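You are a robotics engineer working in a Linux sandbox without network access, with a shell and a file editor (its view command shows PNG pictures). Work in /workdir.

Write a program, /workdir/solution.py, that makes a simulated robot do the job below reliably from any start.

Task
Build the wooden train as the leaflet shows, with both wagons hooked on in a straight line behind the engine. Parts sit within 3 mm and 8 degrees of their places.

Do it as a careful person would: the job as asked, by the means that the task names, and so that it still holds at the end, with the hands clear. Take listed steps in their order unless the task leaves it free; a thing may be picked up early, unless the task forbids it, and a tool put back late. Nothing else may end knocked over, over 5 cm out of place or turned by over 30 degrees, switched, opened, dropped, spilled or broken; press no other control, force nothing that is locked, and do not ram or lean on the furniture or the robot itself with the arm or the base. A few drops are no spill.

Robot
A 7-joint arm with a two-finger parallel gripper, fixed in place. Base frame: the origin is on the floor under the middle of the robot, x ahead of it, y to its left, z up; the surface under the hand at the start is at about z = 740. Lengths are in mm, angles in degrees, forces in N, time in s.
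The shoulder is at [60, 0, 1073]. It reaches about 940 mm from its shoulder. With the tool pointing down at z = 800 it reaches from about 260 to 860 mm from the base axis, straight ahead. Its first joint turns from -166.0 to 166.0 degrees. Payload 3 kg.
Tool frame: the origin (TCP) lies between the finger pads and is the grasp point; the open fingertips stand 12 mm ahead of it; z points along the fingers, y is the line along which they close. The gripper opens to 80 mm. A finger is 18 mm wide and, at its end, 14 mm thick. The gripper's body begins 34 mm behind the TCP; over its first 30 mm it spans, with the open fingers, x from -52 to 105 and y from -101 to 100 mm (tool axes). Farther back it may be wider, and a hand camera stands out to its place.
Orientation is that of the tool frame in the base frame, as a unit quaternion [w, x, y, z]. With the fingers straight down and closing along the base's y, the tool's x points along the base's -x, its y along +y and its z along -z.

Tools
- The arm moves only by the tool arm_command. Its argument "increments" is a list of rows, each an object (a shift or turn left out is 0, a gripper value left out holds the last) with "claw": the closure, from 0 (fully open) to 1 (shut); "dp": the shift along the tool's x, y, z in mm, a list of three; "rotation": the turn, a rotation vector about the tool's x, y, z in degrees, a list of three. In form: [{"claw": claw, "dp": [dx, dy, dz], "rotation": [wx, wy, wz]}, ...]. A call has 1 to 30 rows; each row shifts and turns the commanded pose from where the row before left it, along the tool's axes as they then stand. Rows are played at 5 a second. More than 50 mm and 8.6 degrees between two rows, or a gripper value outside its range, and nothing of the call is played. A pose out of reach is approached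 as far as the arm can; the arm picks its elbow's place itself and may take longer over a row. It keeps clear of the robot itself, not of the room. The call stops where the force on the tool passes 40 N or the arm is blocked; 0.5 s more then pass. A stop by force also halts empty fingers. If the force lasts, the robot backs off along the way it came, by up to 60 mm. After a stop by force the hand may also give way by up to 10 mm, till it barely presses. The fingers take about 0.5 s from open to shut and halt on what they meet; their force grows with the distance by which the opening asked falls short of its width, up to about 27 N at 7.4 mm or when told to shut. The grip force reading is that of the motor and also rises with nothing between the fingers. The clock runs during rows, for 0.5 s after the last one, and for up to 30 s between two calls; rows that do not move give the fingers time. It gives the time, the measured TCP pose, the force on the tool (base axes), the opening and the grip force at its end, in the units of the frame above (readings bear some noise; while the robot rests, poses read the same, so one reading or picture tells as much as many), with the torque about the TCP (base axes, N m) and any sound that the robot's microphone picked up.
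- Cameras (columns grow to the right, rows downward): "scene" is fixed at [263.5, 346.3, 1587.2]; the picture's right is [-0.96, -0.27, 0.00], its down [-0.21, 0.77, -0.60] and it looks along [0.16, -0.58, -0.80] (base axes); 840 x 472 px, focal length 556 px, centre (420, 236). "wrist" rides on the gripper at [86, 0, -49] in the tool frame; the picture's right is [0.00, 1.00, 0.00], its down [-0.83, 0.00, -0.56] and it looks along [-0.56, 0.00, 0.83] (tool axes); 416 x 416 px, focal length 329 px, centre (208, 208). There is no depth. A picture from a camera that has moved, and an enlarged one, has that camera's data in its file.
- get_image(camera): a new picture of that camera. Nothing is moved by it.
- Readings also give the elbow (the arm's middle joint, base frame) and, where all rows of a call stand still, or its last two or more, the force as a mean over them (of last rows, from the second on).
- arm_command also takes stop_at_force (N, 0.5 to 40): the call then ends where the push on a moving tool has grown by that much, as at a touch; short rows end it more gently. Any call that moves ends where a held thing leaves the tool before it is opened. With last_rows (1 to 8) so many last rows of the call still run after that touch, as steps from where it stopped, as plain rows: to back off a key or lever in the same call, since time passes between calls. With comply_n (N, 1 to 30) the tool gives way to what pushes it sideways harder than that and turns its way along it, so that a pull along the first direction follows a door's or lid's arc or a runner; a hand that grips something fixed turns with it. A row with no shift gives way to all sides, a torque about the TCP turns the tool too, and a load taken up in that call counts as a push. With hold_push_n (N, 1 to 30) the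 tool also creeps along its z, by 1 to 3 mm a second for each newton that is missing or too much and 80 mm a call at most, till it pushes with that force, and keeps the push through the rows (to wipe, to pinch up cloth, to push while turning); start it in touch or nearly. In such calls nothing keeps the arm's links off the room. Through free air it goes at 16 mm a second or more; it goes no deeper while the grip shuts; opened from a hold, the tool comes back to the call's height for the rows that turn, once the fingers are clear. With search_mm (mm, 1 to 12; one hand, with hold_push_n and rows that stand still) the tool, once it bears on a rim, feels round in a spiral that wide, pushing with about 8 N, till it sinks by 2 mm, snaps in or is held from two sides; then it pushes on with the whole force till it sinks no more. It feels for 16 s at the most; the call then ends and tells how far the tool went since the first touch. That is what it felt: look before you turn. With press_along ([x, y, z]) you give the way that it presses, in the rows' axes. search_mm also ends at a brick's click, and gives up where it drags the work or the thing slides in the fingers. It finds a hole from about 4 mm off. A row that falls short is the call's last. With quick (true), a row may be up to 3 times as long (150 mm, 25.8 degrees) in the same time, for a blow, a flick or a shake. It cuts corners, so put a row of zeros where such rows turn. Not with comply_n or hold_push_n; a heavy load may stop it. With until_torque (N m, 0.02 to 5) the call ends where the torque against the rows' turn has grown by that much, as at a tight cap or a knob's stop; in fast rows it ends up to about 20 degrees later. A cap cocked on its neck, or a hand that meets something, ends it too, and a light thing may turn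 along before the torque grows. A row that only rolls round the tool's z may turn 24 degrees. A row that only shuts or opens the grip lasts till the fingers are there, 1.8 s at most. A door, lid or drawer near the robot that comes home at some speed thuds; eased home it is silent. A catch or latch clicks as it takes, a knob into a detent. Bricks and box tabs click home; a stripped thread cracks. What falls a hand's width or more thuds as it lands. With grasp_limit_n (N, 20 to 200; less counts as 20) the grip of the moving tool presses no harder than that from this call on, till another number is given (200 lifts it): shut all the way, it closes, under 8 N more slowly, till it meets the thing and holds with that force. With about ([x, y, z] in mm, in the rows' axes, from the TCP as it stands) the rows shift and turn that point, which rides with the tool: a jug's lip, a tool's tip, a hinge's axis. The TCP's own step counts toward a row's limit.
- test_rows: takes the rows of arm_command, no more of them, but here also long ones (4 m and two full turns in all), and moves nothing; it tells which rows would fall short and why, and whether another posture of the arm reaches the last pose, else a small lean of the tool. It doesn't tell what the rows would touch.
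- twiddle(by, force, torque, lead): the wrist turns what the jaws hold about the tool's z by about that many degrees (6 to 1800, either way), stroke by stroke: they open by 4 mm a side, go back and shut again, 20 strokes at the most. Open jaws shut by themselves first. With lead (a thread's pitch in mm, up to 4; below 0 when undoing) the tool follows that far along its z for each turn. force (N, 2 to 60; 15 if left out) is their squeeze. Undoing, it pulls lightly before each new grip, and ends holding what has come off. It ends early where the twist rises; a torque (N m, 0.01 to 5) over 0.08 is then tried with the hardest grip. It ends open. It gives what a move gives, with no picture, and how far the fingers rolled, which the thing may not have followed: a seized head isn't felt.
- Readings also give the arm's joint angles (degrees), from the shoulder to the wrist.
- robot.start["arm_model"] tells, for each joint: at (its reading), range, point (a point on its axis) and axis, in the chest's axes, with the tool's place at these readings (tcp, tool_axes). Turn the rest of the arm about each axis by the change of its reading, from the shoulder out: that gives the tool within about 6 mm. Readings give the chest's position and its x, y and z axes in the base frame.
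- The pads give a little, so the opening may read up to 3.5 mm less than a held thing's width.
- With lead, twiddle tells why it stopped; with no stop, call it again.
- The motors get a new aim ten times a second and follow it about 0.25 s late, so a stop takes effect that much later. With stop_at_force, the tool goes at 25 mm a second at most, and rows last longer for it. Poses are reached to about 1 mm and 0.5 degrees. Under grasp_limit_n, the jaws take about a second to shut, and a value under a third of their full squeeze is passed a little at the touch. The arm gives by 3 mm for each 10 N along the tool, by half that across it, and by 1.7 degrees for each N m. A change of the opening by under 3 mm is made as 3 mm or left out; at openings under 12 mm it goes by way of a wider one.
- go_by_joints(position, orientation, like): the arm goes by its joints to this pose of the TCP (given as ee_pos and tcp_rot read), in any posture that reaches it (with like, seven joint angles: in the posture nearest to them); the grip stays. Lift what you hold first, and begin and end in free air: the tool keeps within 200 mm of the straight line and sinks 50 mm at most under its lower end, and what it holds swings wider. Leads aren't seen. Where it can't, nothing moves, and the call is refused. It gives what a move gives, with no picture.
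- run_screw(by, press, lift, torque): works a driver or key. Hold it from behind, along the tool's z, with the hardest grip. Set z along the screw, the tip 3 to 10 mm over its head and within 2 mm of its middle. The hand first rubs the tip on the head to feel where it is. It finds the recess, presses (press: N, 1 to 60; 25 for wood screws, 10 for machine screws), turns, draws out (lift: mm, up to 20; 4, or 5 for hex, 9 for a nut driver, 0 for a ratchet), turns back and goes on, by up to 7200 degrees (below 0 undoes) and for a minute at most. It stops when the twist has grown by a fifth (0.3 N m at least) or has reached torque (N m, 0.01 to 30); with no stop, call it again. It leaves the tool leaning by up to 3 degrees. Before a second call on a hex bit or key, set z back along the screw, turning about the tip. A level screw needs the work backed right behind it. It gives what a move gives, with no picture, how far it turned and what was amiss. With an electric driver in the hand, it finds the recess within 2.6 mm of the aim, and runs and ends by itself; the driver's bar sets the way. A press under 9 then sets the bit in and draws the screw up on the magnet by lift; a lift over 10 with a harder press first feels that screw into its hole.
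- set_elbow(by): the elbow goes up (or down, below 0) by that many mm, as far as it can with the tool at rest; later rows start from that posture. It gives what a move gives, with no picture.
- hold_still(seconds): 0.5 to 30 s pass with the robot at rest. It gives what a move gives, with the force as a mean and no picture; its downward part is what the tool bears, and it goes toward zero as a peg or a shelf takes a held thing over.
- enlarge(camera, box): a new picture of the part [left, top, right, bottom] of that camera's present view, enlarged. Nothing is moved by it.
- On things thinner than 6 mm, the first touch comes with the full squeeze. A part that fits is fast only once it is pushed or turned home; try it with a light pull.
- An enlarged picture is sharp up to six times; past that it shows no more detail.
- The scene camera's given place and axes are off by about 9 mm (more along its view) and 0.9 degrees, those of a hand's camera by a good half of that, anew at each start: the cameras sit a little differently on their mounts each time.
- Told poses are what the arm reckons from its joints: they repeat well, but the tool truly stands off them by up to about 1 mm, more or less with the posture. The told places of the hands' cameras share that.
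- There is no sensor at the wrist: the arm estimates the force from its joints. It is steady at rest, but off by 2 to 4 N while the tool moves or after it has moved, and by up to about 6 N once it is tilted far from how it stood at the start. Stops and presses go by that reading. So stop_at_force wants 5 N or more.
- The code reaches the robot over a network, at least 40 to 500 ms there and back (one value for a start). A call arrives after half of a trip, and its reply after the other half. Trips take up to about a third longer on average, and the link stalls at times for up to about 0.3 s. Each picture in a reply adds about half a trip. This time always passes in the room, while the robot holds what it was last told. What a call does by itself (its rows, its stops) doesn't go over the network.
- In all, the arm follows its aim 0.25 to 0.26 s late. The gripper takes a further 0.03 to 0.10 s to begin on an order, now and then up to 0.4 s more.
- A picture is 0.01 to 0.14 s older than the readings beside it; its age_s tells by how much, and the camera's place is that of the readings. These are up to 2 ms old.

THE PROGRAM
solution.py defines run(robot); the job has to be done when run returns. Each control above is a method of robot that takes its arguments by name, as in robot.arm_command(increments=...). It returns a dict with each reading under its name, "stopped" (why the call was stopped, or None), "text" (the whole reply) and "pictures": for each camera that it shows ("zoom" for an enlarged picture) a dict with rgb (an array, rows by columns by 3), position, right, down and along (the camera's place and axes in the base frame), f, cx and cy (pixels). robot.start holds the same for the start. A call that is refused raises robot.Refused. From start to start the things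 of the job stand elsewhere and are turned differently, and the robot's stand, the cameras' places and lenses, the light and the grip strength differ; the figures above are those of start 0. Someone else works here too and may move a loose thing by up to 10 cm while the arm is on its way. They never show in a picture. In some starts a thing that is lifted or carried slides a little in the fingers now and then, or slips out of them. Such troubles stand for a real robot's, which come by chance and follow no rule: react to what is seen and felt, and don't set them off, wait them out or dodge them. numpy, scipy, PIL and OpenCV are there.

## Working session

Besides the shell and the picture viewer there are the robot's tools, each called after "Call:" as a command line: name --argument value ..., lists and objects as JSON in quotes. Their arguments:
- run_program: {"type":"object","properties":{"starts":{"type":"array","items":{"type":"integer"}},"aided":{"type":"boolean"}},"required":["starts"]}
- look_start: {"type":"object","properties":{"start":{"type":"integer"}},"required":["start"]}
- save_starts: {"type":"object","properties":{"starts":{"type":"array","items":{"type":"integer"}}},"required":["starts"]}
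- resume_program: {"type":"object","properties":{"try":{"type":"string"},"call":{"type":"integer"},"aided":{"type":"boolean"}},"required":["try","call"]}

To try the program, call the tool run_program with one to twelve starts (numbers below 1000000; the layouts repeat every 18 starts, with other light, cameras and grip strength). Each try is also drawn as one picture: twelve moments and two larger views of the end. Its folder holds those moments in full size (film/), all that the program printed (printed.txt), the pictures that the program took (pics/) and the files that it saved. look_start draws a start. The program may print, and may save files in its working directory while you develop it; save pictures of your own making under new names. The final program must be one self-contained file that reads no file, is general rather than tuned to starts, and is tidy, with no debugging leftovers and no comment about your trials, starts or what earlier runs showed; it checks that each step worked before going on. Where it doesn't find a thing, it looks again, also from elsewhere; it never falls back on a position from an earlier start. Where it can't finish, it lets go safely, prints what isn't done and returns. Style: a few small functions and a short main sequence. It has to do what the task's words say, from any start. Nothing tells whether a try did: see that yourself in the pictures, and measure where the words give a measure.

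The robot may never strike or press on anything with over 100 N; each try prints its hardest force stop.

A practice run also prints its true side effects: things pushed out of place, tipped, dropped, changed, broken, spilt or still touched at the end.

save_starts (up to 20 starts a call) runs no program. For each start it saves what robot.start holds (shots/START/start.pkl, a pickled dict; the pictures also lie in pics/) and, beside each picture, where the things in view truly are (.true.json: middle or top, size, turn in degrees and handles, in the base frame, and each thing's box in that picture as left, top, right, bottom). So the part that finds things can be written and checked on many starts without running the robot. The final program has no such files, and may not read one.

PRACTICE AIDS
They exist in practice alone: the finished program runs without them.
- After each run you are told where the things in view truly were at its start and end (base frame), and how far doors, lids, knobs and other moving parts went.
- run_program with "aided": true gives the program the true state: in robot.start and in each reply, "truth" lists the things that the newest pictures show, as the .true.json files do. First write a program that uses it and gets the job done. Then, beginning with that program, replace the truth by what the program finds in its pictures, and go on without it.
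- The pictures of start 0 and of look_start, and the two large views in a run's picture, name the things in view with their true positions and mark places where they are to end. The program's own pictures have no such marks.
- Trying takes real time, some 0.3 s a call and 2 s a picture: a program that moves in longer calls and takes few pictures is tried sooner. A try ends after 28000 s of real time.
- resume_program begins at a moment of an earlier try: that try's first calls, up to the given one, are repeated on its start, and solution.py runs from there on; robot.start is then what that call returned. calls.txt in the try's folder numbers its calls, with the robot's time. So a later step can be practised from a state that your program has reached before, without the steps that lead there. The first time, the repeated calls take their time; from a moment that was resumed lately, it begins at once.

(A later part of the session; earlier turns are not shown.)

```bash
cd /workdir && wc -l src/*.py && cat src/00_head.py src/10_geometry.py src/20_parts.py src/25_steps.py
```

```text
   32 src/00_head.py
  149 src/10_geometry.py
  183 src/20_parts.py
   21 src/25_steps.py
  225 src/30_vision.py
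  273 src/35_find.py
  147 src/40_arm.py
  411 src/50_plan.py
  302 src/60_eyes.py
  177 src/70_job.py
 1920 total
"""Builds the wooden train of the leaflet.

Every part is a small geometric model that is found by its colour and then fitted to the edges
in the wrist camera's pictures. Grasps are planned against those models, the part's seat in the
fingers and its place on the train are measured before each insertion, and each step is looked
at before the next begins. Lengths are in mm, angles in degrees, poses are 4x4 matrices.
"""
from collections import namedtuple
from contextlib import suppress
from functools import lru_cache
from itertools import chain, islice, product

import cv2
import numpy as np
from numpy.linalg import inv, norm
from scipy.optimize import least_squares
from scipy.spatial import ConvexHull, cKDTree
from scipy.spatial.transform import Rotation

TABLE = 740.0
SHOULDER = np.array([60.0, 0.0, 1073.0])
UP = np.array([0.0, 0.0, 1.0])


class Trouble(Exception):
    """A step that did not work out."""


class NoWay(Trouble):
    """A pose that the hand cannot get to."""


# ---------------------------------------------------------------- poses

def pose(position=(0, 0, 0), turn=(0, 0, 0)):
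    """A 4x4 pose from a position and a rotation vector in degrees."""
    T = np.eye(4)
    T[:3, :3] = Rotation.from_rotvec(turn, degrees=True).as_matrix()
    T[:3, 3] = position
    return T


def shift(x=0.0, y=0.0, z=0.0):
    return pose((x, y, z))


def spin(x=0.0, y=0.0, z=0.0):
    return pose(turn=(x, y, z))


def raised(T, height):
    return shift(z=height) @ T


def apply(T, points):
    return np.asarray(points, float) @ T[:3, :3].T + T[:3, 3]


def twist(T):
    """Position and rotation vector of a pose, as six numbers."""
    return np.r_[T[:3, 3], Rotation.from_matrix(T[:3, :3]).as_rotvec(degrees=True)]


def heading(T):
    return np.degrees(np.arctan2(T[1, 0], T[0, 0]))


def levelled(T):
    """The nearest pose that stands upright on the table."""
    return pose((*T[:2, 3], TABLE), (0, 0, heading(T)))


def differ(a, b):
    """Distance and angle between two poses."""
    step = twist(inv(a) @ b)
    return norm(step[:3]), norm(step[3:])


def between(a, b):
    """The angle between two unit vectors."""
    return np.degrees(np.arccos(np.clip(a @ b, -1, 1)))


def wrap(angle):
    return (angle + 180.0) % 360.0 - 180.0


def unit(v):
    return v / np.maximum(norm(v, axis=-1, keepdims=True), 1e-9)


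# ---------------------------------------------------------------- shapes

def circle(radius, x=0.0, y=0.0, z=0.0, n=24):
    a = np.linspace(0, 2 * np.pi, n, endpoint=False)
    return np.c_[x + radius * np.cos(a), y + radius * np.sin(a), np.full(n, float(z))]


def lathe(profile, x=0.0, y=0.0, n=24):
    """Corners of a turned solid whose profile is a list of (radius, height)."""
    return np.vstack([circle(r, x, y, z, n) for r, z in profile])


def box(xs, ys, zs, bevel=0.0):
    corners = np.array(list(product(xs, ys, zs)), float)
    inward = np.sign(corners.mean(0) - corners) * bevel
    return np.vstack([corners + inward * (1 - axis) for axis in np.eye(3)])


class Shape:
    """A union of coloured convex solids, with the rims of its holes."""

    def __init__(self, solids, rims=()):
        self.colours = [colour for colour, _ in solids]
        self.rims = list(rims)
        hulls = [ConvexHull(corners) for _, corners in solids]
        self.corners = [hull.points[hull.vertices] for hull in hulls]
        self.planes = [np.unique(hull.equations.round(5), axis=0).astype(np.float32)
                       for hull in hulls]
        edges = [self._edges(hull) for hull in hulls] + [self._rim(rim) for rim in self.rims]
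        self.edge, self.tangent, self.left, self.right = (np.vstack(e) for e in zip(*edges))
        self.sharp = np.sum(self.left * self.right, 1) < 0.3
        self.sharp |= np.all(self.left == self.right, 1)
        self.skin = self._skin(hulls)
        self.centre = (self.skin.min(0) + self.skin.max(0)) / 2
        self.radius = norm(self.skin - self.centre, axis=1).max()

    @staticmethod
    def _edges(hull):
        """Points along the hull's edges, their directions and the two faces' normals."""
        normals, spacing, rows = hull.equations[:, :3], max(1.5, hull.area ** 0.5 / 100), []
        for i, j in product(range(len(normals)), range(3)):
            k = hull.neighbors[i, j]
            if k > i and normals[i] @ normals[k] < 0.9999:
                a, b = hull.points[np.delete(hull.simplices[i], j)]
                n = int(norm(b - a) / spacing) + 1
                rows += [(a + (b - a) * (s + 0.5) / n, b - a, normals[i], normals[k])
                         for s in range(n)]
        points, along, left, right = np.array(rows).transpose(1, 0, 2)
        return points, unit(along), left, right

    @staticmethod
    def _rim(rim):
        points, facing = rim
        normals = np.tile([0.0, 0.0, facing], (len(points), 1))
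        return points, unit(np.roll(points, -1, 0) - np.roll(points, 1, 0)), normals, normals

    @staticmethod
    def _skin(hulls):
        """An even scatter of points over the surface."""
        points, spacing = [], max(3.0, max(hull.area for hull in hulls) ** 0.5 / 50)
        for hull in hulls:
            for corners in hull.points[hull.simplices]:
                n = int(norm(corners - np.roll(corners, 1, 0), axis=1).max() / spacing) + 1
                i, j = np.triu_indices(n + 1)
                points.append(np.c_[i, j - i, n - j] @ corners / n)
        points = np.vstack(points)
        _, first = np.unique((points / spacing).round(), axis=0, return_index=True)
        return points[first]

    def joined(self, bodies):
        """This shape with other (shape, pose) bodies fixed to it."""
        bodies = [(self, np.eye(4))] + bodies
        return Shape([(colour, apply(T, corners)) for shape, T in bodies
                      for colour, corners in zip(shape.colours, shape.corners)],
                     [(apply(T, rim), facing) for shape, T in bodies for rim, facing in shape.rims])

    def hides(self, points, eye, margin=0.3):
        """Which points (shape's frame) are hidden from the eye by this shape?"""
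        hidden = np.zeros(len(points), bool)
        rays = (points - eye).astype(np.float32)
        for planes, corners in zip(self.planes, self.corners):
            middle = corners.mean(0)
            aside = norm(np.cross(unit(rays), middle - eye), axis=1)
            near = np.flatnonzero(aside < norm(corners - middle, axis=1).max() + abs(margin))
            height = (planes[:, :3] @ eye + planes[:, 3] + margin).astype(np.float32)
            slope = rays[near] @ planes[:, :3].T
            t = -height / np.where(slope == 0, np.float32(1e-9), slope)
            enter = np.where(slope < 0, t, 0).max(1)
            hidden[near] |= enter < np.where(slope >= 0, t, 1).min(1).clip(max=1)
        return hidden


def bounds(shape, T=np.eye(4)):
    """The box round a shape at the pose T."""
    corners = apply(T, np.vstack(shape.corners))
    return np.array([[corners.min(0), corners.max(0)]])


def landed(shape, T):
    """The pose T, raised or lowered till the shape's lowest corner is at height 0."""
    return raised(T, -bounds(shape, T)[0, 0, 2])


def peg(x, y, foot, top, radius=5.1):
    return 'wood', lathe([(radius, foot), (radius, top - 2.3), (radius - 1.8, top)], x, y, 16)


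def chassis(colour, eye):
    """Solids and rims of a vehicle; x points to its rear, z = 0 is the table."""
    solids, rims = [], []
    for x, side in product((-37, 37), (-1, 1)):
        for paint, profile in (('black', [(16.7, 27.2), (16.7, 35.0)]),
                               ('wood', [(5.0, 34.0), (5.0, 35.8)])):
            u, v, w = lathe(profile).T
            solids.append((paint, np.c_[u + x, side * w, v + 16.8]))
    solids += [('wood', box((56, 86.7), (-9.9, 9.9), (12, 18.5), 0.6)), peg(77, 0, 18.5, 36.5, 3.9)]
    if eye:
        solids.append(('wood', box((-87.8, -56), (-11, 11), (22, 29.2))))
        rims.append((circle(5.1, -77, 0, 29.2), 1))
    return solids + [(colour, box((-57.8, 57.8), (-26, 26), (12, 30), 2.2))], rims


def vehicle(colour, load, sockets=(), eye=True):
    solids, rims = chassis(colour, eye)
    return Shape(solids + load, rims + list(sockets))


def drilled(colour, corners, holes, top, radius=5.6):
    """One solid with upright through holes; top(y) is the height of its upper face."""
    rims = []
    for x, y in holes:
        upper = circle(radius, x, y)
        upper[:, 2] = top(upper[:, 1])
        rims += [(upper, 1), (circle(radius, x, y), -1)]
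    return Shape([(colour, corners)], rims)


def block(colour, length, width, height, holes):
    corners = box((-length / 2, length / 2), (-width / 2, width / 2), (0, height))
    return drilled(colour, corners, holes, lambda y: height)


def extrude(ys, zs, length):
    return np.vstack([np.c_[np.full(len(ys), x), ys, zs] for x in (-length / 2, length / 2)])


def boiler():
    a = np.radians(np.linspace(-145, 145, 27))
    return drilled('red', extrude(22 * np.sin(a), 18 + 22 * np.cos(a), 69.6), [(-17, 0), (17, 0)],
                   lambda y: 18 + np.sqrt(22 ** 2 - y ** 2), 5.4)


def roof():
    def top(y):
        return 14.9 - 4.9 * (y / 26.6) ** 2
    ys = np.linspace(-26.6, 26.6, 9)
    corners = extrude(np.r_[ys, -26.6, 26.6], np.r_[top(ys), 0, 0], 41.6)
    return drilled('black', corners, [(0, -12), (0, 12)], top, 5.7)


def ring(colour):
    corners = lathe([(15.6, 0), (17.1, 1.5), (17.1, 20.5), (15.6, 22)])
    return drilled(colour, corners, [(0, 0)], lambda y: 22, 5.5)


def turned(colour, *profiles, dowel=False):
    foot = [('wood', lathe([(3.8, 0), (5, 1.5), (5, 14)], n=16))] if dowel else []
    return Shape(foot + [(colour, lathe(profile)) for profile in profiles])


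def leaflet(margin=0):
    """The A3 sheet on its stand; x points from the middle of its foot to behind it."""
    return Shape([('white', apply(spin(y=-60), box((-margin, 297), (-210, 210), (-2, 1 + margin))))])


class Kind:
    """What is known of a sort of part.

    turn:  the least turn about its upright axis that leaves it the same (0 if it is round).
    grips: (point, azimuths of the hand, width, cost) for each way to hold it upright.
    falls: (turn, heights on its axis at which to hold it) for each other way it can rest.
    lean:  how far it may lean when it is let go, and still settle upright.
    rocks: the leans to the side that it can have in its seat.
    entry: the turns from its seat's heading at which it is best put in, if not just any.
    """

    def __init__(self, colour, shape, turn, grips=(), falls=(), lean=14, rocks=(0,), entry=()):
        self.colour, self.shape, self.turn, self.grips = colour, shape, turn, grips
        self.falls, self.lean, self.rocks, self.entry = falls, lean, rocks, entry
        self.rests = [np.eye(4)] + [landed(shape, spin(*fall)) for fall, _ in falls]

    def rest(self, T):
        """The number of the rest that a pose is nearest to."""
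        return int(np.argmax([rest[2, :3] @ T[2, :3] for rest in self.rests]))

    def grounded(self, T):
        """The nearest pose that rests on the table."""
        rest = self.rests[self.rest(T)]
        return levelled(T @ inv(rest)) @ rest


ACROSS, ALONG, AROUND = (0, 180), (90, 270), tuple(range(0, 360, 15))
ON_SIDE, ON_END, OVER = (90, 0, 0), (0, 90, 0), (180, 0, 0)
TILTS = (0, 12, -12, 24, -24, 35, -35, 45, -45, 53)


def grips(azimuths, width, heights, x=0.0, cost=0.0):
    """Grips at several heights, the first one preferred."""
    return [((x, 0, z), azimuths, width, cost + 2 * i) for i, z in enumerate(heights)]


def catalogue():
    two, three = [(-18.5, 0), (18.5, 0)], [(-37, 0), (0, 0), (37, 0)]
    as_block = (180, grips(ACROSS, 40, (16, 20, 25)) + grips(ALONG, 72, (16,), cost=25),
                [(ON_SIDE, [11]), (ON_END, [11])])
    as_ring = 0, grips(AROUND, 34, (16, 20, 25)), [(ON_END, [11])]
    engine = vehicle('green', [peg(-36.5, 0, 30, 50.3), peg(-2.5, 0, 30, 50.3),
                               peg(37, -12, 30, 83.2), peg(37, 12, 30, 83.2)], eye=False)
    goods = vehicle('blue', [peg(x, y, 30, 85) for x, y in three])
    milk = vehicle('red', [('red', box((-55.8, 55.8), (-22, 22), (30, 41.8)))],
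                   [(circle(13.7, x, y, 41.8, 40), 1) for x, y in three])
    churn = turned('white', [(11.2, 0), (13.1, 1.9), (13.1, 29.8), (7.7, 39)],
                   [(7.7, 39), (7.7, 42.8)], [(10.4, 42.8), (10.4, 46.3), (9.4, 47.3)])
    chimney = turned('black', [(9, 14), (9, 34.2)],
                     [(9, 34.2), (11.9, 39), (11.9, 43), (11.3, 45.2)], dowel=True)
    dome = turned('yellow', [(11.1, 14), (11.1, 24.8), (8.4, 31.2), (4, 34)], dowel=True)
    return {
        'engine': Kind('green', engine, 360, grips(ACROSS, 34, (58, 68), x=37)),
        'goods wagon': Kind('blue', goods, 360, grips(AROUND, 10, (60, 68, 76))),
        'milk wagon': Kind('red', milk, 360, grips(ACROSS, 52, (24, 29))),
        'plank': Kind('green', block('green', 110, 40, 12, three), 180,
                      [((x, 0, 14), ACROSS, 40, abs(x) / 2) for x in (0, -25, 25)]),
        'boiler': Kind('red', boiler(), 180,
                       grips(ACROSS, 44, (23, 26)) + grips(ALONG, 70, (26,), cost=25),
                       [(ON_END, [18]), (OVER, [18])]),
        'orange block': Kind('orange', block('orange', 72, 40, 22, two), *as_block),
        'teal block': Kind('teal', block('teal', 72, 40, 22, two), *as_block),
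        'spare plank': Kind('wood', block('wood', 100, 40, 16, [(-28, 0), (28, 0)]), 180),
        'cab': Kind('yellow', block('yellow', 35.6, 49.6, 44, [(0, -12), (0, 12)]), 180,
                    grips(ACROSS, 50, (28, 36)) + grips(ALONG, 36, (28, 36), cost=5),
                    [(ON_SIDE, [22, 32]), (ON_END, [22, 32])]),
        'roof': Kind('black', roof(), 180,
                     grips(ALONG, 42, (14,)) + grips(ACROSS, 54, (14,), cost=3),
                     [(ON_END, [7]), (OVER, [2])]),
        'white ring': Kind('white', ring('white'), *as_ring),
        'yellow ring': Kind('yellow', ring('yellow'), *as_ring),
        'churn': Kind('white', churn, 0, grips(AROUND, 26, (27, 32)), [(ON_END, [20, 27])]),
        'chimney': Kind('black', chimney, 0, grips(AROUND, 24, (37, 49.5)),
                        [((0, 83.4, 0), [39]), (OVER, [24])], 3, (0, 7, -7), ALONG),
        'dome': Kind('yellow', dome, 0, grips(AROUND, 22, (26,)),
                     [(ON_END, [21, 25, 29])] + [((0, tilt, 0), [19]) for tilt in (113, 151, 180)],
                     6, (0, 7, -7)),
        'lamp': Kind('orange', turned('orange', [(9.5, 0), (9.5, 32.4), (7.9, 34)]), 0,
                     grips(AROUND, 19, (25, 30, 34)), [(ON_END, [20, 28])]),
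    }


def hand_boxes(opening):
    """The hand as boxes (low corner, high corner) in the tool frame; the fingers come first."""
    boxes = []
    for side in (-1, 1):
        boxes.append([(-9, 9), side * (opening / 2 + np.array([0, 14])), (-12, 12)])
        boxes.append([(-10.5, 10.5), side * (opening / 2 + np.array([6, 27])), (-34, -10)])
    boxes += [[(-22, 22), (-101, 101), (-58, -34)], [(-32, 32), (-104, 104), (-150, -58)],
              [(-53, -25), (-21, 21), (-90, -44)], [(70, 110), (-15, 15), (-80, -33)],
              [(25, 80), (-8, 8), (-105, -60)], [(-55, 55), (-55, 55), (-260, -105)]]
    return np.sort(np.array(boxes, float), axis=2).transpose(0, 2, 1)


@lru_cache(maxsize=None)
def hand_shape(opening, pieces=4):
    """The first few of those boxes as a shape."""
    return Shape([('black', box(*corners.T)) for corners in hand_boxes(opening)[:pieces]])


# The leaflet's steps: part, the vehicle that takes it, its seat there, and how far it slides on.
STEPS = (
    ('boiler', 'engine', (-19.5, 0, 30), 20.3),
    ('cab', 'engine', (37, 0, 30), 53.2),
    ('roof', 'engine', (37, 0, 74), 9.2),
    ('chimney', 'engine', (-36.5, 0, 56), 14),
    ('dome', 'engine', (-2.5, 0, 56), 14),
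    ('goods wagon', 'engine', (154, 0, 0), 14.5),
    ('orange block', 'goods wagon', (-18.5, 0, 30), 55),
    ('white ring', 'goods wagon', (37, 0, 30), 55),
    ('yellow ring', 'goods wagon', (-37, 0, 52), 33),
    ('teal block', 'goods wagon', (18.5, 0, 52), 33),
    ('plank', 'goods wagon', (0, 0, 74), 11),
    ('milk wagon', 'goods wagon', (154, 0, 0), 14.5),
    ('churn', 'milk wagon', (-37, 0, 30), 12),
    ('churn', 'milk wagon', (0, 0, 30), 12),
    ('churn', 'milk wagon', (37, 0, 30), 12),
    ('lamp', 'milk wagon', (77, 0, 18.5), 18),
)
```

```bash
cd /workdir && cat src/30_vision.py src/35_find.py
```

```text
# ---------------------------------------------------------------- pictures

COLOURS = ('table', 'red', 'orange', 'wood', 'yellow', 'green', 'teal', 'blue', 'white', 'black')
UNKNOWN = 255


def ramp(x, zero, one):
    return np.clip((x - zero) / (one - zero), 0, 1)


def tones(rgb):
    """Two logarithmic colour differences and the brightness of each pixel."""
    logs = np.log(cv2.GaussianBlur(np.asarray(rgb, np.float32), (0, 0), 1.0) + 8)
    r, g, b = cv2.split(logs)
    return cv2.merge([r - (g + b) / 2, 0.866 * (g - b), logs.max(2)])


def commonest_tint(pictures):
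    """The colour that fills most of these pictures: that of the table."""
    tints = np.vstack([tones(p['rgb'])[::4, ::4, :2].reshape(-1, 2) for p in pictures])
    counts, xs, ys = np.histogram2d(*tints.T, bins=150, range=[(-1.5, 1.5)] * 2)
    i, j = np.unravel_index(cv2.GaussianBlur(counts, (0, 0), 2).argmax(), counts.shape)
    return np.array([xs[i], ys[j]]) + 0.01


def table_tone(tone, tint):
    """The table's tone all over a picture, carried on smoothly behind the things on it."""
    small = tone[4::8, 4::8]
    smooth = norm(small - cv2.blur(tone, (9, 9))[4::8, 4::8], axis=2) < 0.04

    def likeness(reference, *widths):
        return smooth * np.exp(-np.sum(((small - reference) / widths) ** 2, 2) / 2) + 1e-12

    mean = np.r_[tint, 0]
    for widths in ((0.03, 0.03, 99), (0.03, 0.03, 0.5), (0.03, 0.03, 0.3)):
        mean = np.average(small.reshape(-1, 3), 0, likeness(mean, *widths).ravel())
    field, gate = mean, likeness(mean, 0.04, 0.04, 0.3) > 0.1
    for _ in range(2):
        weight = gate * likeness(field, 0.04, 0.04, 0.25)
        mixed = cv2.GaussianBlur(np.dstack([small * weight[..., None], weight]), (0, 0), 5)
        field = (mixed[..., :3] + 0.05 * mean) / (mixed[..., 3:] + 0.05)
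    return cv2.resize(field.astype(np.float32), tone.shape[1::-1])


def colour_maps(rgb, tint):
    """For each of COLOURS, how well each pixel matches it (0 to 1)."""
    tone = tones(rgb)
    x, y, level = cv2.split(tone - table_tone(tone, tint))
    strength, hue = cv2.cartToPolar(x, y, angleInDegrees=True)
    bluish = -0.7 * (x + y)

    def band(low, high, least, soft=8):
        off = np.abs(wrap(hue - (low + high) / 2)) - (high - low) / 2
        return ramp(off, soft, 0) * ramp(strength, 0.6 * least, least)

    pale = ramp(strength, 0.55, 0.4)
    white = np.maximum(ramp(bluish, 0.04, 0.09) * ramp(level, -0.6, -0.35), ramp(level, 0.15, 0.3))
    dark = np.maximum(ramp(level, -0.6, -0.9), ramp(bluish, 0.03, 0.08) * ramp(level, -0.2, -0.45))
    maps = {'table': ramp(strength, 0.12, 0.06) * ramp(np.abs(level + 0.3), 0.7, 0.5),
            'red': band(-20, 10, 0.45), 'orange': band(16, 34, 0.45), 'wood': band(20, 50, 0.17),
            'yellow': band(42, 70, 0.35, 6), 'green': band(135, 176, 0.25),
            'teal': band(182, 203, 0.4), 'blue': band(203, 235, 0.6),
            'white': white * pale * ramp(bluish, -0.08, -0.02), 'black': dark * pale}
    return np.stack([maps[colour] for colour in COLOURS]).astype(np.float32)


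class View:
    """A picture with its camera; `cover` lists (shape, pose) of the hand's things in view."""

    def __init__(self, picture, correction=np.eye(4), cover=(), tint=None):
        axes = np.c_[picture['right'], picture['down'], picture['along']]
        self.told = pose(picture['position'], Rotation.from_matrix(axes).as_rotvec(degrees=True))
        self.pose = self.told @ correction
        self.f = picture['f']
        self.centre = np.array([picture['cx'], picture['cy']]) - 0.5
        self.image = cv2.GaussianBlur(np.asarray(picture['rgb'], np.float32), (0, 0), 0.7)
        self.size = np.array(self.image.shape[1::-1])
        self.cover = list(cover)
        self.colours = None if tint is None else colour_maps(picture['rgb'], tint)

    @property
    def eye(self):
        return self.pose[:3, 3]

    def project(self, points):
        local = (points - self.eye) @ self.pose[:3, :3]
        return self.centre + self.f * local[..., :2] / np.maximum(local[..., 2:], 1e-3)

    def inside(self, pixels, margin=3):
        return np.all((pixels >= margin) & (pixels <= self.size - 1 - margin), axis=-1)

    def ground(self, pixels, z=TABLE):
        """Where the rays of these pixels meet the level plane at height z."""
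        flat = (np.asarray(pixels, float) - self.centre) / self.f
        rays = np.concatenate([flat, np.ones_like(flat[..., :1])], -1) @ self.pose[:3, :3].T
        return self.eye + rays * (z - self.eye[2]) / np.minimum(rays[..., 2:], -1e-3)

    def scale(self, point):
        """Pixels to the millimetre at a point."""
        return self.f / max((point - self.eye) @ self.pose[:3, 2], 1.0)

    def outline(self, corners):
        """The polygon that a convex solid covers in the picture."""
        depth = (corners - self.eye) @ self.pose[:3, 2] - 20
        if depth.min() < 0:
            ahead, behind = np.meshgrid(np.flatnonzero(depth > 0), np.flatnonzero(depth <= 0))
            a, b = corners[ahead.ravel()], corners[behind.ravel()]
            share = (depth[ahead] / (depth[ahead] - depth[behind])).reshape(-1, 1)
            corners = np.vstack([corners[depth > 0], a + (b - a) * share])
        if len(corners) < 3:
            return None
        return cv2.convexHull(self.project(corners).astype(np.float32))[:, 0]

    def paint(self, bodies, size=None, origin=(0, 0), zoom=1.0, only=None):
        """A picture of colour numbers (0 where nothing is) of (shape, pose) bodies."""
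        canvas = np.zeros(tuple(self.size[::-1] if size is None else size), np.uint8)
        for shape, T in bodies:
            patches = [(COLOURS.index(c), v) for c, v in zip(shape.colours, shape.corners)]
            patches += [(UNKNOWN, rim) for rim, facing in shape.rims
                        if facing * T[:3, 2] @ (self.eye - apply(T, rim[0])) > 0]
            for number, corners in patches:
                polygon = self.outline(apply(T, corners)) if only in (None, number) else None
                if polygon is not None:
                    polygon = ((polygon - origin + 0.5) * zoom - 0.5) * 8
                    cv2.fillConvexPoly(canvas, polygon.round().astype(np.int32), number, shift=3)
        return canvas

    def steps(self, pixels, normals, reach):
        """Offset and strength of the best colour step along each normal, within reach."""
        s = np.arange(-np.ceil(reach) - 1, np.ceil(reach) + 1.1, 0.5)
        line = pixels[:, None] + normals[:, None] * s[:, None]
        aside = normals[:, None, ::-1] * (1, -1)
        profile = sum(cv2.remap(self.image, (line + k * aside).astype(np.float32), None,
                                cv2.INTER_LINEAR, borderMode=cv2.BORDER_REPLICATE)
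                      for k in (-1, 0, 1)) / 3
        change = profile[:, 2:] - profile[:, :-2]
        grey = change.mean(2)
        step = np.sqrt(grey ** 2 + 3 * np.sum((change - grey[..., None]) ** 2, 2))
        step /= profile[:, 1:-1].mean(2) + 50
        before, at, after, s = step[:, :-2], step[:, 1:-1], step[:, 2:], s[2:-2]
        merit = (at >= before) * (at >= after) * np.minimum(at, 0.2) * np.exp(-(s / reach) ** 2)
        best = np.arange(len(pixels)), merit.argmax(1)
        bend = np.minimum(before[best] - 2 * at[best] + after[best], -1e-6)
        offset = s[best[1]] + 0.25 * np.clip((before[best] - after[best]) / bend, -1, 1)
        return offset, ramp(at[best], 0.02, 0.07) * (merit[best] > 0)


# ---------------------------------------------------------------- fitting models to edges

def in_sight(points, shape, T, view, blockers):
    """Numbers of those of a shape's points that show in the view, and their share of all that
    the shape itself doesn't hide."""
    chosen = np.flatnonzero(~shape.hides(points, apply(inv(T), view.eye)))
    count = max(len(chosen), 1)
    chosen = chosen[view.inside(view.project(apply(T, points[chosen])))]
    for margin, bodies in ((-1.0, view.cover), (0.3, blockers)):
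        for other, where in bodies:
            local, eye = apply(inv(where) @ T, points[chosen]), apply(inv(where), view.eye)
            aside = norm(np.cross(unit(local - eye), other.centre - eye), axis=1)
            if np.any(aside < other.radius):
                chosen = chosen[~other.hides(local, eye, margin)]
    return chosen, len(chosen) / count


def visible_edges(shape, T, view, blockers):
    """Like in_sight, for the points of the shape's outline and sharp edges."""
    sight = unit(apply(inv(T), view.eye) - shape.edge)
    left, right = np.sum(sight * shape.left, 1), np.sum(sight * shape.right, 1)
    edges = np.flatnonzero((left * right < 0) | (shape.sharp & (left > 0.1) & (right > 0.1)))
    chosen, share = in_sight(shape.edge[edges], shape, T, view, blockers)
    return edges[chosen], share


def match_edges(shape, T, view, chosen, reach):
    """For edge points: their places, offsets to the picture's edges (px), weights, and how
    the offsets change per mm of the points' movement."""
    points = apply(T, shape.edge[chosen])
    pixels = view.project(points)
    along = unit(view.project(points + 0.1 * shape.tangent[chosen] @ T[:3, :3].T) - pixels)
    normals = along[:, ::-1] * (-1, 1)
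    offset, strength = view.steps(pixels, normals, reach)
    slope = np.stack([np.sum((view.project(points + 0.01 * axis) - pixels) * normals, 1) * 100
                      for axis in np.eye(3)], 1)
    return points, offset, strength, slope


def motion_rows(points, slope, frame):
    """How the offsets change with a shift and turn about the axes of a frame."""
    local = slope @ frame[:3, :3]
    return np.c_[local, np.radians(np.cross(apply(inv(frame), points), local))]


def fit(shape, T, views, blockers, spread, axes=np.eye(4), reaches=(4, 2.5, 1.5, 1, 0.7)):
    """Move a pose to where the shape's edges meet those of the pictures.

    spread is how far it may be off along and about the given axes. Returns the pose, the share
    of its visible edges that were found in the last view, and the share of edges that is visible.
    """
    frame = axes.copy()
    frame[:3, 3] = apply(T, shape.centre)
    prior, change, start = np.diag(1 / np.square(spread)), np.zeros(6), inv(frame) @ T
    seen_at, support, share = None, 0.0, 0.0
    for reach in reaches:
        if seen_at is None or norm(change - seen_at) > 1.5:
            seen_at = change.copy()
            sights = [(view, *visible_edges(shape, T, view, blockers)) for view in views]
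            sights = [sight for sight in sights if len(sight[1]) >= 12]
            if not sights:
                return T, 0.0, 0.0
            share = max(sight[2] for sight in sights)
        normal, right = prior.copy(), -prior @ change
        moved = frame @ pose(change[:3], change[3:])
        for view, chosen, _ in sights:
            pixels = max(2.0, reach * view.scale(frame[:3, 3]))
            points, offset, strength, slope = match_edges(shape, T, view, chosen, pixels)
            rows = motion_rows(points, slope, moved)
            weight = strength / (1 + (2.5 * offset / pixels) ** 2) ** 2
            normal += rows.T @ (rows * weight[:, None])
            right += rows.T @ (weight * offset)
            support = np.mean((strength > 0.3) & (np.abs(offset) < 0.6 * pixels))
        change = change + np.linalg.solve(normal, right)
        T = frame @ pose(change[:3], change[3:]) @ start
    return T, support, share


# ---------------------------------------------------------------- finding things by colour

def open_pixels(view, blockers):
    """Where neither the hand nor one of the blockers is in the picture."""
    hidden = cv2.dilate(view.paint(view.cover), np.ones((7, 7))) | view.paint(blockers)
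    return cv2.dilate(hidden, np.ones((3, 3))) == 0


def window(view, shape, T, spare):
    """Corner and size of a square of the picture round a thing, with `spare` mm to each side."""
    middle = apply(T, shape.centre)
    half = int(min(1.2 * (shape.radius + spare) * view.scale(middle), view.size.max())) + 4
    return view.project(middle).round().astype(int) - half, 2 * half


def crop(image, corner, size):
    """A square of an image, zero where it lies outside."""
    return cv2.warpAffine(image.astype(np.float32), np.float32(np.c_[np.eye(2), -corner]), (size, size))


def overlap(colour, shape, T, view, free):
    """How well a thing's outline and colours match the picture, and how much of it shows."""
    corner, size = window(view, shape, T, 5)
    if np.any(corner > view.size) or np.any(corner + size < 0):
        return 0.0, 0.0
    painted, free = view.paint([(shape, T)], (size, size), corner), crop(free, corner, size) > 0
    own = crop(view.colours[COLOURS.index(colour)], corner, size)
    depth = cv2.distanceTransform(np.uint8(painted == 0), cv2.DIST_L2, 3)
    halo = (depth > 2) & (depth < 3 + 0.3 * np.count_nonzero(painted) ** 0.5) & free
    hits, area = 0.0, 0
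    for number in np.setdiff1d(painted, (0, UNKNOWN)):
        patch = (painted == number) & free
        hits += crop(view.colours[number], corner, size)[patch].sum()
        area += patch.sum()
    shows = np.count_nonzero(painted[free]) / max(np.count_nonzero(painted), 1)
    return hits / max(area + own[halo].sum(), 1), shows


def presence(part, T, views, blockers, spread=(2, 2, 2, 6, 6, 1)):
    """How well a part's colour and edges show near a pose (0 to 1; None if hidden), and where."""
    shape, scores = part.shape, []
    views = [view for view in views if in_sight(shape.skin, shape, T, view, blockers)[1] > 0.2]
    T = fit(shape, T, views, blockers, spread, reaches=(4, 3, 2, 1.5, 1.2, 1))[0]
    for view in views:
        points = apply(T, shape.skin[in_sight(shape.skin, shape, T, view, blockers)[0]])
        columns, rows = view.project(points).round().astype(int).T
        colour = view.colours[COLOURS.index(part.kind.colour), rows, columns]
        support = fit(shape, T, [view], blockers, (0.1,) * 6, reaches=(1.2,))[1]
        scores.append((colour.sum() / (len(colour) + 1) + support) / 2)
    return np.mean(scores) if scores else None, T


def seated(part, T, seat):
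    """Is the pose T that of a part in its seat, with the play that it has there?"""
    away = norm(apply(T, part.shape.centre) - apply(seat, part.shape.centre))
    return away < 3.5 and between(T[:3, 2], seat[:3, 2]) < 12


def at_home(part, seat, views, blockers):
    """How well a part shows in its seat, upright or leaning to a side; None if it is hidden."""
    starts = [seat @ pose((0, 0, 7), (lean, 0, 0)) @ shift(z=-7) for lean in part.kind.rocks]
    fits = [presence(part, T, views, blockers, (0.5, 0.5, 0.2, 1, 1, 0.5)) for T in starts]
    scores = [score * seated(part, T, seat) for score, T in fits if score is not None]
    return max(scores, default=None)


def colour_peak(colour, places, views, blockers):
    """The point by one of the places where the views show most of a colour that no blocker has."""
    number, maps = COLOURS.index(colour), []
    for view in views:
        known = cv2.dilate(view.paint(view.cover + blockers, only=number), np.ones((5, 5)))
        blur = min(6 * view.scale(places.mean(0)), 15)
        maps.append(cv2.GaussianBlur(view.colours[number] * (known == 0), (0, 0), blur))
    for _ in range(2):
        merit = 0
        for view, spare in zip(views, maps):
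            columns, rows = view.project(places).clip(0, view.size - 1).astype(int).T
            merit += spare[rows, columns] * view.inside(view.project(places))
        peak = places[merit.argmax()]
        places = peak + np.array(list(product(range(-12, 13, 2), repeat=3)))
    return peak


def askew(part, places, views, blockers):
    """Scores and poses of a round part that lies anyhow by one of the places."""
    peak = colour_peak(part.kind.colour, places, views, blockers)
    body = [c for paint, c in zip(part.shape.colours, part.shape.corners) if paint != 'wood']
    middle = (np.vstack(body).min(0) + np.vstack(body).max(0)) / 2
    for tilt, azimuth in product((25, 60, 90, 120, 155), range(0, 360, 45)):
        start = pose(peak, (0, 0, azimuth)) @ spin(y=tilt) @ shift(*-middle)
        score, T = presence(part, start, views, blockers, (2, 2, 2, 8, 8, 8))
        if score is not None:
            azimuth = np.degrees(np.arctan2(T[1, 2], T[0, 2]))
            yield score, pose(T[:3, 3], (0, 0, azimuth)) @ spin(y=between(T[:3, 2], UP))


def whereabouts(part, seat, views, blockers):
    """The seat if a part is in it, its pose if it is perched above that, and else None."""
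    score = at_home(part, seat, views, blockers)
    if score is None or score > 0.7:
        return seat
    leans = [(0, 0)] + [(24 * x, 24 * y) for x, y, _ in circle(1, n=8)]
    fits = [presence(part, seat @ pose((0, 0, rise), (*lean, 0)), views, blockers)
            for rise, lean in product((5, 12), leans)]
    if part.kind.turn == 0:
        fits += askew(part, apply(seat, part.shape.skin + 8 * UP), views, blockers)
    score, T = max(((score + 0.08, seat) if seated(part, T, seat) else (score, T)
                    for score, T in [(score, seat)] + fits if score is not None),
                   key=lambda entry: entry[0])
    return T if score > 0.5 else None


def strangers(view, colours, blockers):
    """Places on the table where the view shows a thing of these colours that is no blocker."""
    free = cv2.erode(np.uint8(open_pixels(view, blockers)), np.ones((21, 21)))
    painted = view.colours[[COLOURS.index(colour) for colour in colours]].max(0) > 0.8
    solid = cv2.morphologyEx(painted * free, cv2.MORPH_OPEN, np.ones((9, 9)))
    _, _, stats, middles = cv2.connectedComponentsWithStats(solid)
    places, areas = view.ground(middles[1:], TABLE + 10), stats[1:, cv2.CC_STAT_AREA]
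    return [place for place, area in zip(places, areas) if area > 150 * view.scale(place) ** 2]


def guesses(thing, rest, view, free):
    """Rough poses of a thing on the blobs of its colours; `rest` is the way it lies."""
    paints = [thing.kind.colour] + [part.kind.colour for part, _ in thing.load[::-1]]
    mains, numbers = ([COLOURS.index(colour) for colour in dict.fromkeys(colours)][:4]
                      for colours in (paints, paints + thing.shape.colours))
    own = np.uint8(view.colours[mains].max(0) * free > 0.5)
    if thing.load:
        own = cv2.morphologyEx(own, cv2.MORPH_CLOSE, np.ones((5, 5)))
    solid = cv2.morphologyEx(own, cv2.MORPH_OPEN, np.ones((4, 4)))
    _, _, stats, middles = cv2.connectedComponentsWithStats(solid)
    centre, turn = apply(rest, thing.shape.centre), thing.kind.turn if rest[2, 2] > 0.9 else 360
    for area, middle in zip(stats[1:, cv2.CC_STAT_AREA], middles[1:]):
        foot = view.ground(middle, TABLE + centre[2]) - (0, 0, centre[2])
        poses = [pose(foot, (0, 0, yaw)) @ shift(*-centre[:2]) @ rest
                 for yaw in range(0, max(turn, 1), 4 if thing.shape.radius > 50 else 10)]
        corner, size = window(view, thing.shape, poses[0], 0)
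        expected = np.isin(view.paint([(thing.shape, poses[0])], (size, size), corner), mains).sum()
        if not 0.2 * expected < area < 4 * expected or polar(foot)[1] > 1100:
            continue
        slack, zoom, found = size // 4, min(1, 120 / size), []
        maps = [crop((2 * view.colours[n] - 1) * free, corner - slack, size + 2 * slack) for n in numbers]
        patch = cv2.resize(np.dstack(maps), None, fx=zoom, fy=zoom, interpolation=cv2.INTER_AREA)
        for T in poses:
            painted = view.paint([(thing.shape, T)], (round(size * zoom),) * 2, corner, zoom)
            template = np.float32(painted[..., None] == numbers)
            _, merit, _, at = cv2.minMaxLoc(cv2.matchTemplate(patch, template, cv2.TM_CCORR))
            there = view.ground(middle + np.array(at) / zoom - slack, TABLE + centre[2]) - foot
            found.append((merit / zoom ** 2, shift(*there[:2]) @ T))
        best = int(np.argmax([merit for merit, _ in found]))
        for i in (best, best - len(found) // 2) if turn == 360 else (best,):
            if found[i][0] > 0.25 * expected:
                yield found[i][1]


def likeness(colour, shape, T, views, frees, blockers):
    """How well edges and colours agree with a pose (0 to 1), and how many views' worth show it."""
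    total, shown = 0.0, 1e-6
    for view, free in zip(views, frees):
        if overlap(colour, shape, T, view, free)[1] > 0.3:
            near, support, _ = fit(shape, T, [view], blockers, flat(2, 1), reaches=(4, 2.5, 1.2))
            match, shows = overlap(colour, shape, near, view, free)
            total, shown = total + shows ** 2 * (match + support) / 2, shown + shows ** 2
    return total / shown, shown


def flat(slide, turn):
    """The spread of a thing that rests on the table."""
    return slide, slide, 0.01, 0.01, 0.01, turn


def find(thing, views, blockers, rests=(np.eye(4),), hints=()):
    """Poses at which a thing shows in the views, with their likeness, the best first."""
    frees, found = [open_pixels(view, blockers) for view in views], []
    for view, free in zip(views, frees):
        for T in chain(*[guesses(thing, rest, view, free) for rest in rests], hints):
            if any(score > 0.75 and norm(twist(inv(T) @ other)) < 20 for score, other in found):
                continue
            T, support, _ = fit(thing.shape, T, [view], blockers, flat(5, 6), reaches=(7, 5, 4, 3, 2))
            if support > 0.5 and overlap(thing.kind.colour, thing.shape, T, view, free)[0] > 0.3:
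                score, shown = likeness(thing.kind.colour, thing.shape, T, views, frees, blockers)
                found.append((score * min(1, 0.5 + shown), T))
    return sorted(found, key=lambda entry: -entry[0])


def standing(thing, views, blockers):
    """Score and pose of a thing on the table, near to where it was; a vehicle may have rolled."""
    free, starts = open_pixels(views[-1], blockers), [thing.kind.grounded(thing.pose)]
    if thing.kind.turn == 360:
        starts += [starts[0] @ shift(x) for x in (5, -5, 10, -10, 15, -15)]
        starts += [starts[0] @ spin(z=180)] * thing.loose
    best = 0.0, thing.pose
    for start in starts:
        T, support, _ = fit(thing.shape, start, views, blockers, (3, 3, 0.5, 0.1, 0.1, 3),
                            reaches=(5, 4, 2.5, 1.5, 1, 0.7))
        match = overlap(thing.kind.colour, thing.shape, T, views[-1], free)[0]
        if support > 0.4 and match > 0.2 and (support + match) / 2 > best[0] + 0.005:
            best = (support + match) / 2, T
        if support > 0.85 and match > 0.8:
            break
    return best


def find_leaflet(shape, views):
    """The pose at which the sheet's foot and sides best part white from other colours."""
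    inner = [(15, y) for y in np.linspace(-190, 190, 11)]
    outer = [(-15, y) for _, y in inner]
    for side, up in product((-1, 1), (30, 70, 110, 150, 190)):
        inner, outer = inner + [(up, side * 197)], outer + [(up, side * 225)]
    probes = apply(spin(y=-60), np.c_[inner + outer, np.zeros(2 * len(inner))]).clip(min=(-99, -999, 0))
    whites = [np.where(open_pixels(view, []), cv2.blur(view.colours[COLOURS.index('white')], (9, 9)), np.nan)
              for view in views]
    middle = np.median([polar(view.eye)[0] for view in views])
    grid = np.array(list(product(np.arange(-50, 51, 2.5) + middle, range(450, 950, 20), range(-60, 61, 5))))
    for _ in range(2):
        places = SHOULDER[0] + grid[:, 1] * np.exp(1j * np.radians(grid[:, 0]))
        turned = places[:, None] + np.exp(1j * np.radians(grid[:, :1] + grid[:, 2:])) * (probes[:, :2] @ (1, 1j))
        points = np.dstack([turned.real, turned.imag, np.broadcast_to(TABLE + probes[:, 2], turned.shape)])
        merit = 0
        for view, white in zip(views, whites):
            pixels = view.project(points).astype(np.float32)
            seen = cv2.remap(white.astype(np.float32), pixels, None, cv2.INTER_NEAREST, borderValue=np.nan)
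            merit += np.nansum(seen[:, :len(inner)] - seen[:, len(inner):] - 0.3, 1)
        best = merit.argmax()
        T = pose((places[best].real, places[best].imag, TABLE), (0, 0, grid[best, 0] + grid[best, 2]))
        grid = grid[best] + np.array(list(product(np.linspace(-1, 1, 9), repeat=3))) * (2.5, 20, 5)
    return fit(shape, T, views, [], flat(10, 3), reaches=(12, 8, 5, 4))[:2]


# ---------------------------------------------------------------- the camera's place on the hand

def reconcile(shape, poses, views):
    """The correction of the told camera pose under which a thing's poses in several views agree.

    Returns the common pose, the correction, and the greatest disagreement left, in pixels.
    """
    marks = shape.skin[::50]
    seen = [view.project(apply(T, marks)) for T, view in zip(poses, views)]

    def unpack(x):
        return levelled(poses[0]) @ pose((*x[:2], 0), (0, 0, x[2])), pose(x[3:6], x[6:])

    def misses(x):
        T, correction = unpack(x)
        for view in views:
            view.pose = view.told @ correction
        return np.ravel([view.project(apply(T, marks)) - at for view, at in zip(views, seen)])

    result = least_squares(lambda x: np.r_[misses(x), x[3:] * (1, 1, 1, 5, 5, 5)], np.zeros(9),
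                           loss='soft_l1')
    return (*unpack(result.x), np.sqrt(np.mean(misses(result.x).reshape(len(views), -1) ** 2, 1)).max())


def calibrate(shape, T, correction, views, blockers):
    """Fit a thing's pose on the table and the camera's correction to the edges in all views."""
    for reach in (5, 4, 3, 2, 1.5, 1, 0.7, 0.7):
        normal, right = np.diag(1 / np.square(flat(5, 5) + (5, 5, 5, 1, 1, 1))), np.zeros(12)
        for view in views:
            chosen, _ = visible_edges(shape, T, view, blockers)
            pixels = max(2.0, reach * view.scale(T[:3, 3]))
            points, offset, strength, slope = match_edges(shape, T, view, chosen, pixels)
            rows = np.c_[motion_rows(points, slope, T), -motion_rows(points, slope, view.pose)]
            weight = strength / (1 + (2.5 * offset / pixels) ** 2) ** 2
            normal += rows.T @ (rows * weight[:, None])
            right += rows.T @ (weight * offset)
        change = np.linalg.solve(normal, right)
        T, correction = T @ pose(change[:3], change[3:6]), correction @ pose(change[6:9], change[9:])
        for view in views:
            view.pose = view.told @ correction
    return T, correction
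```

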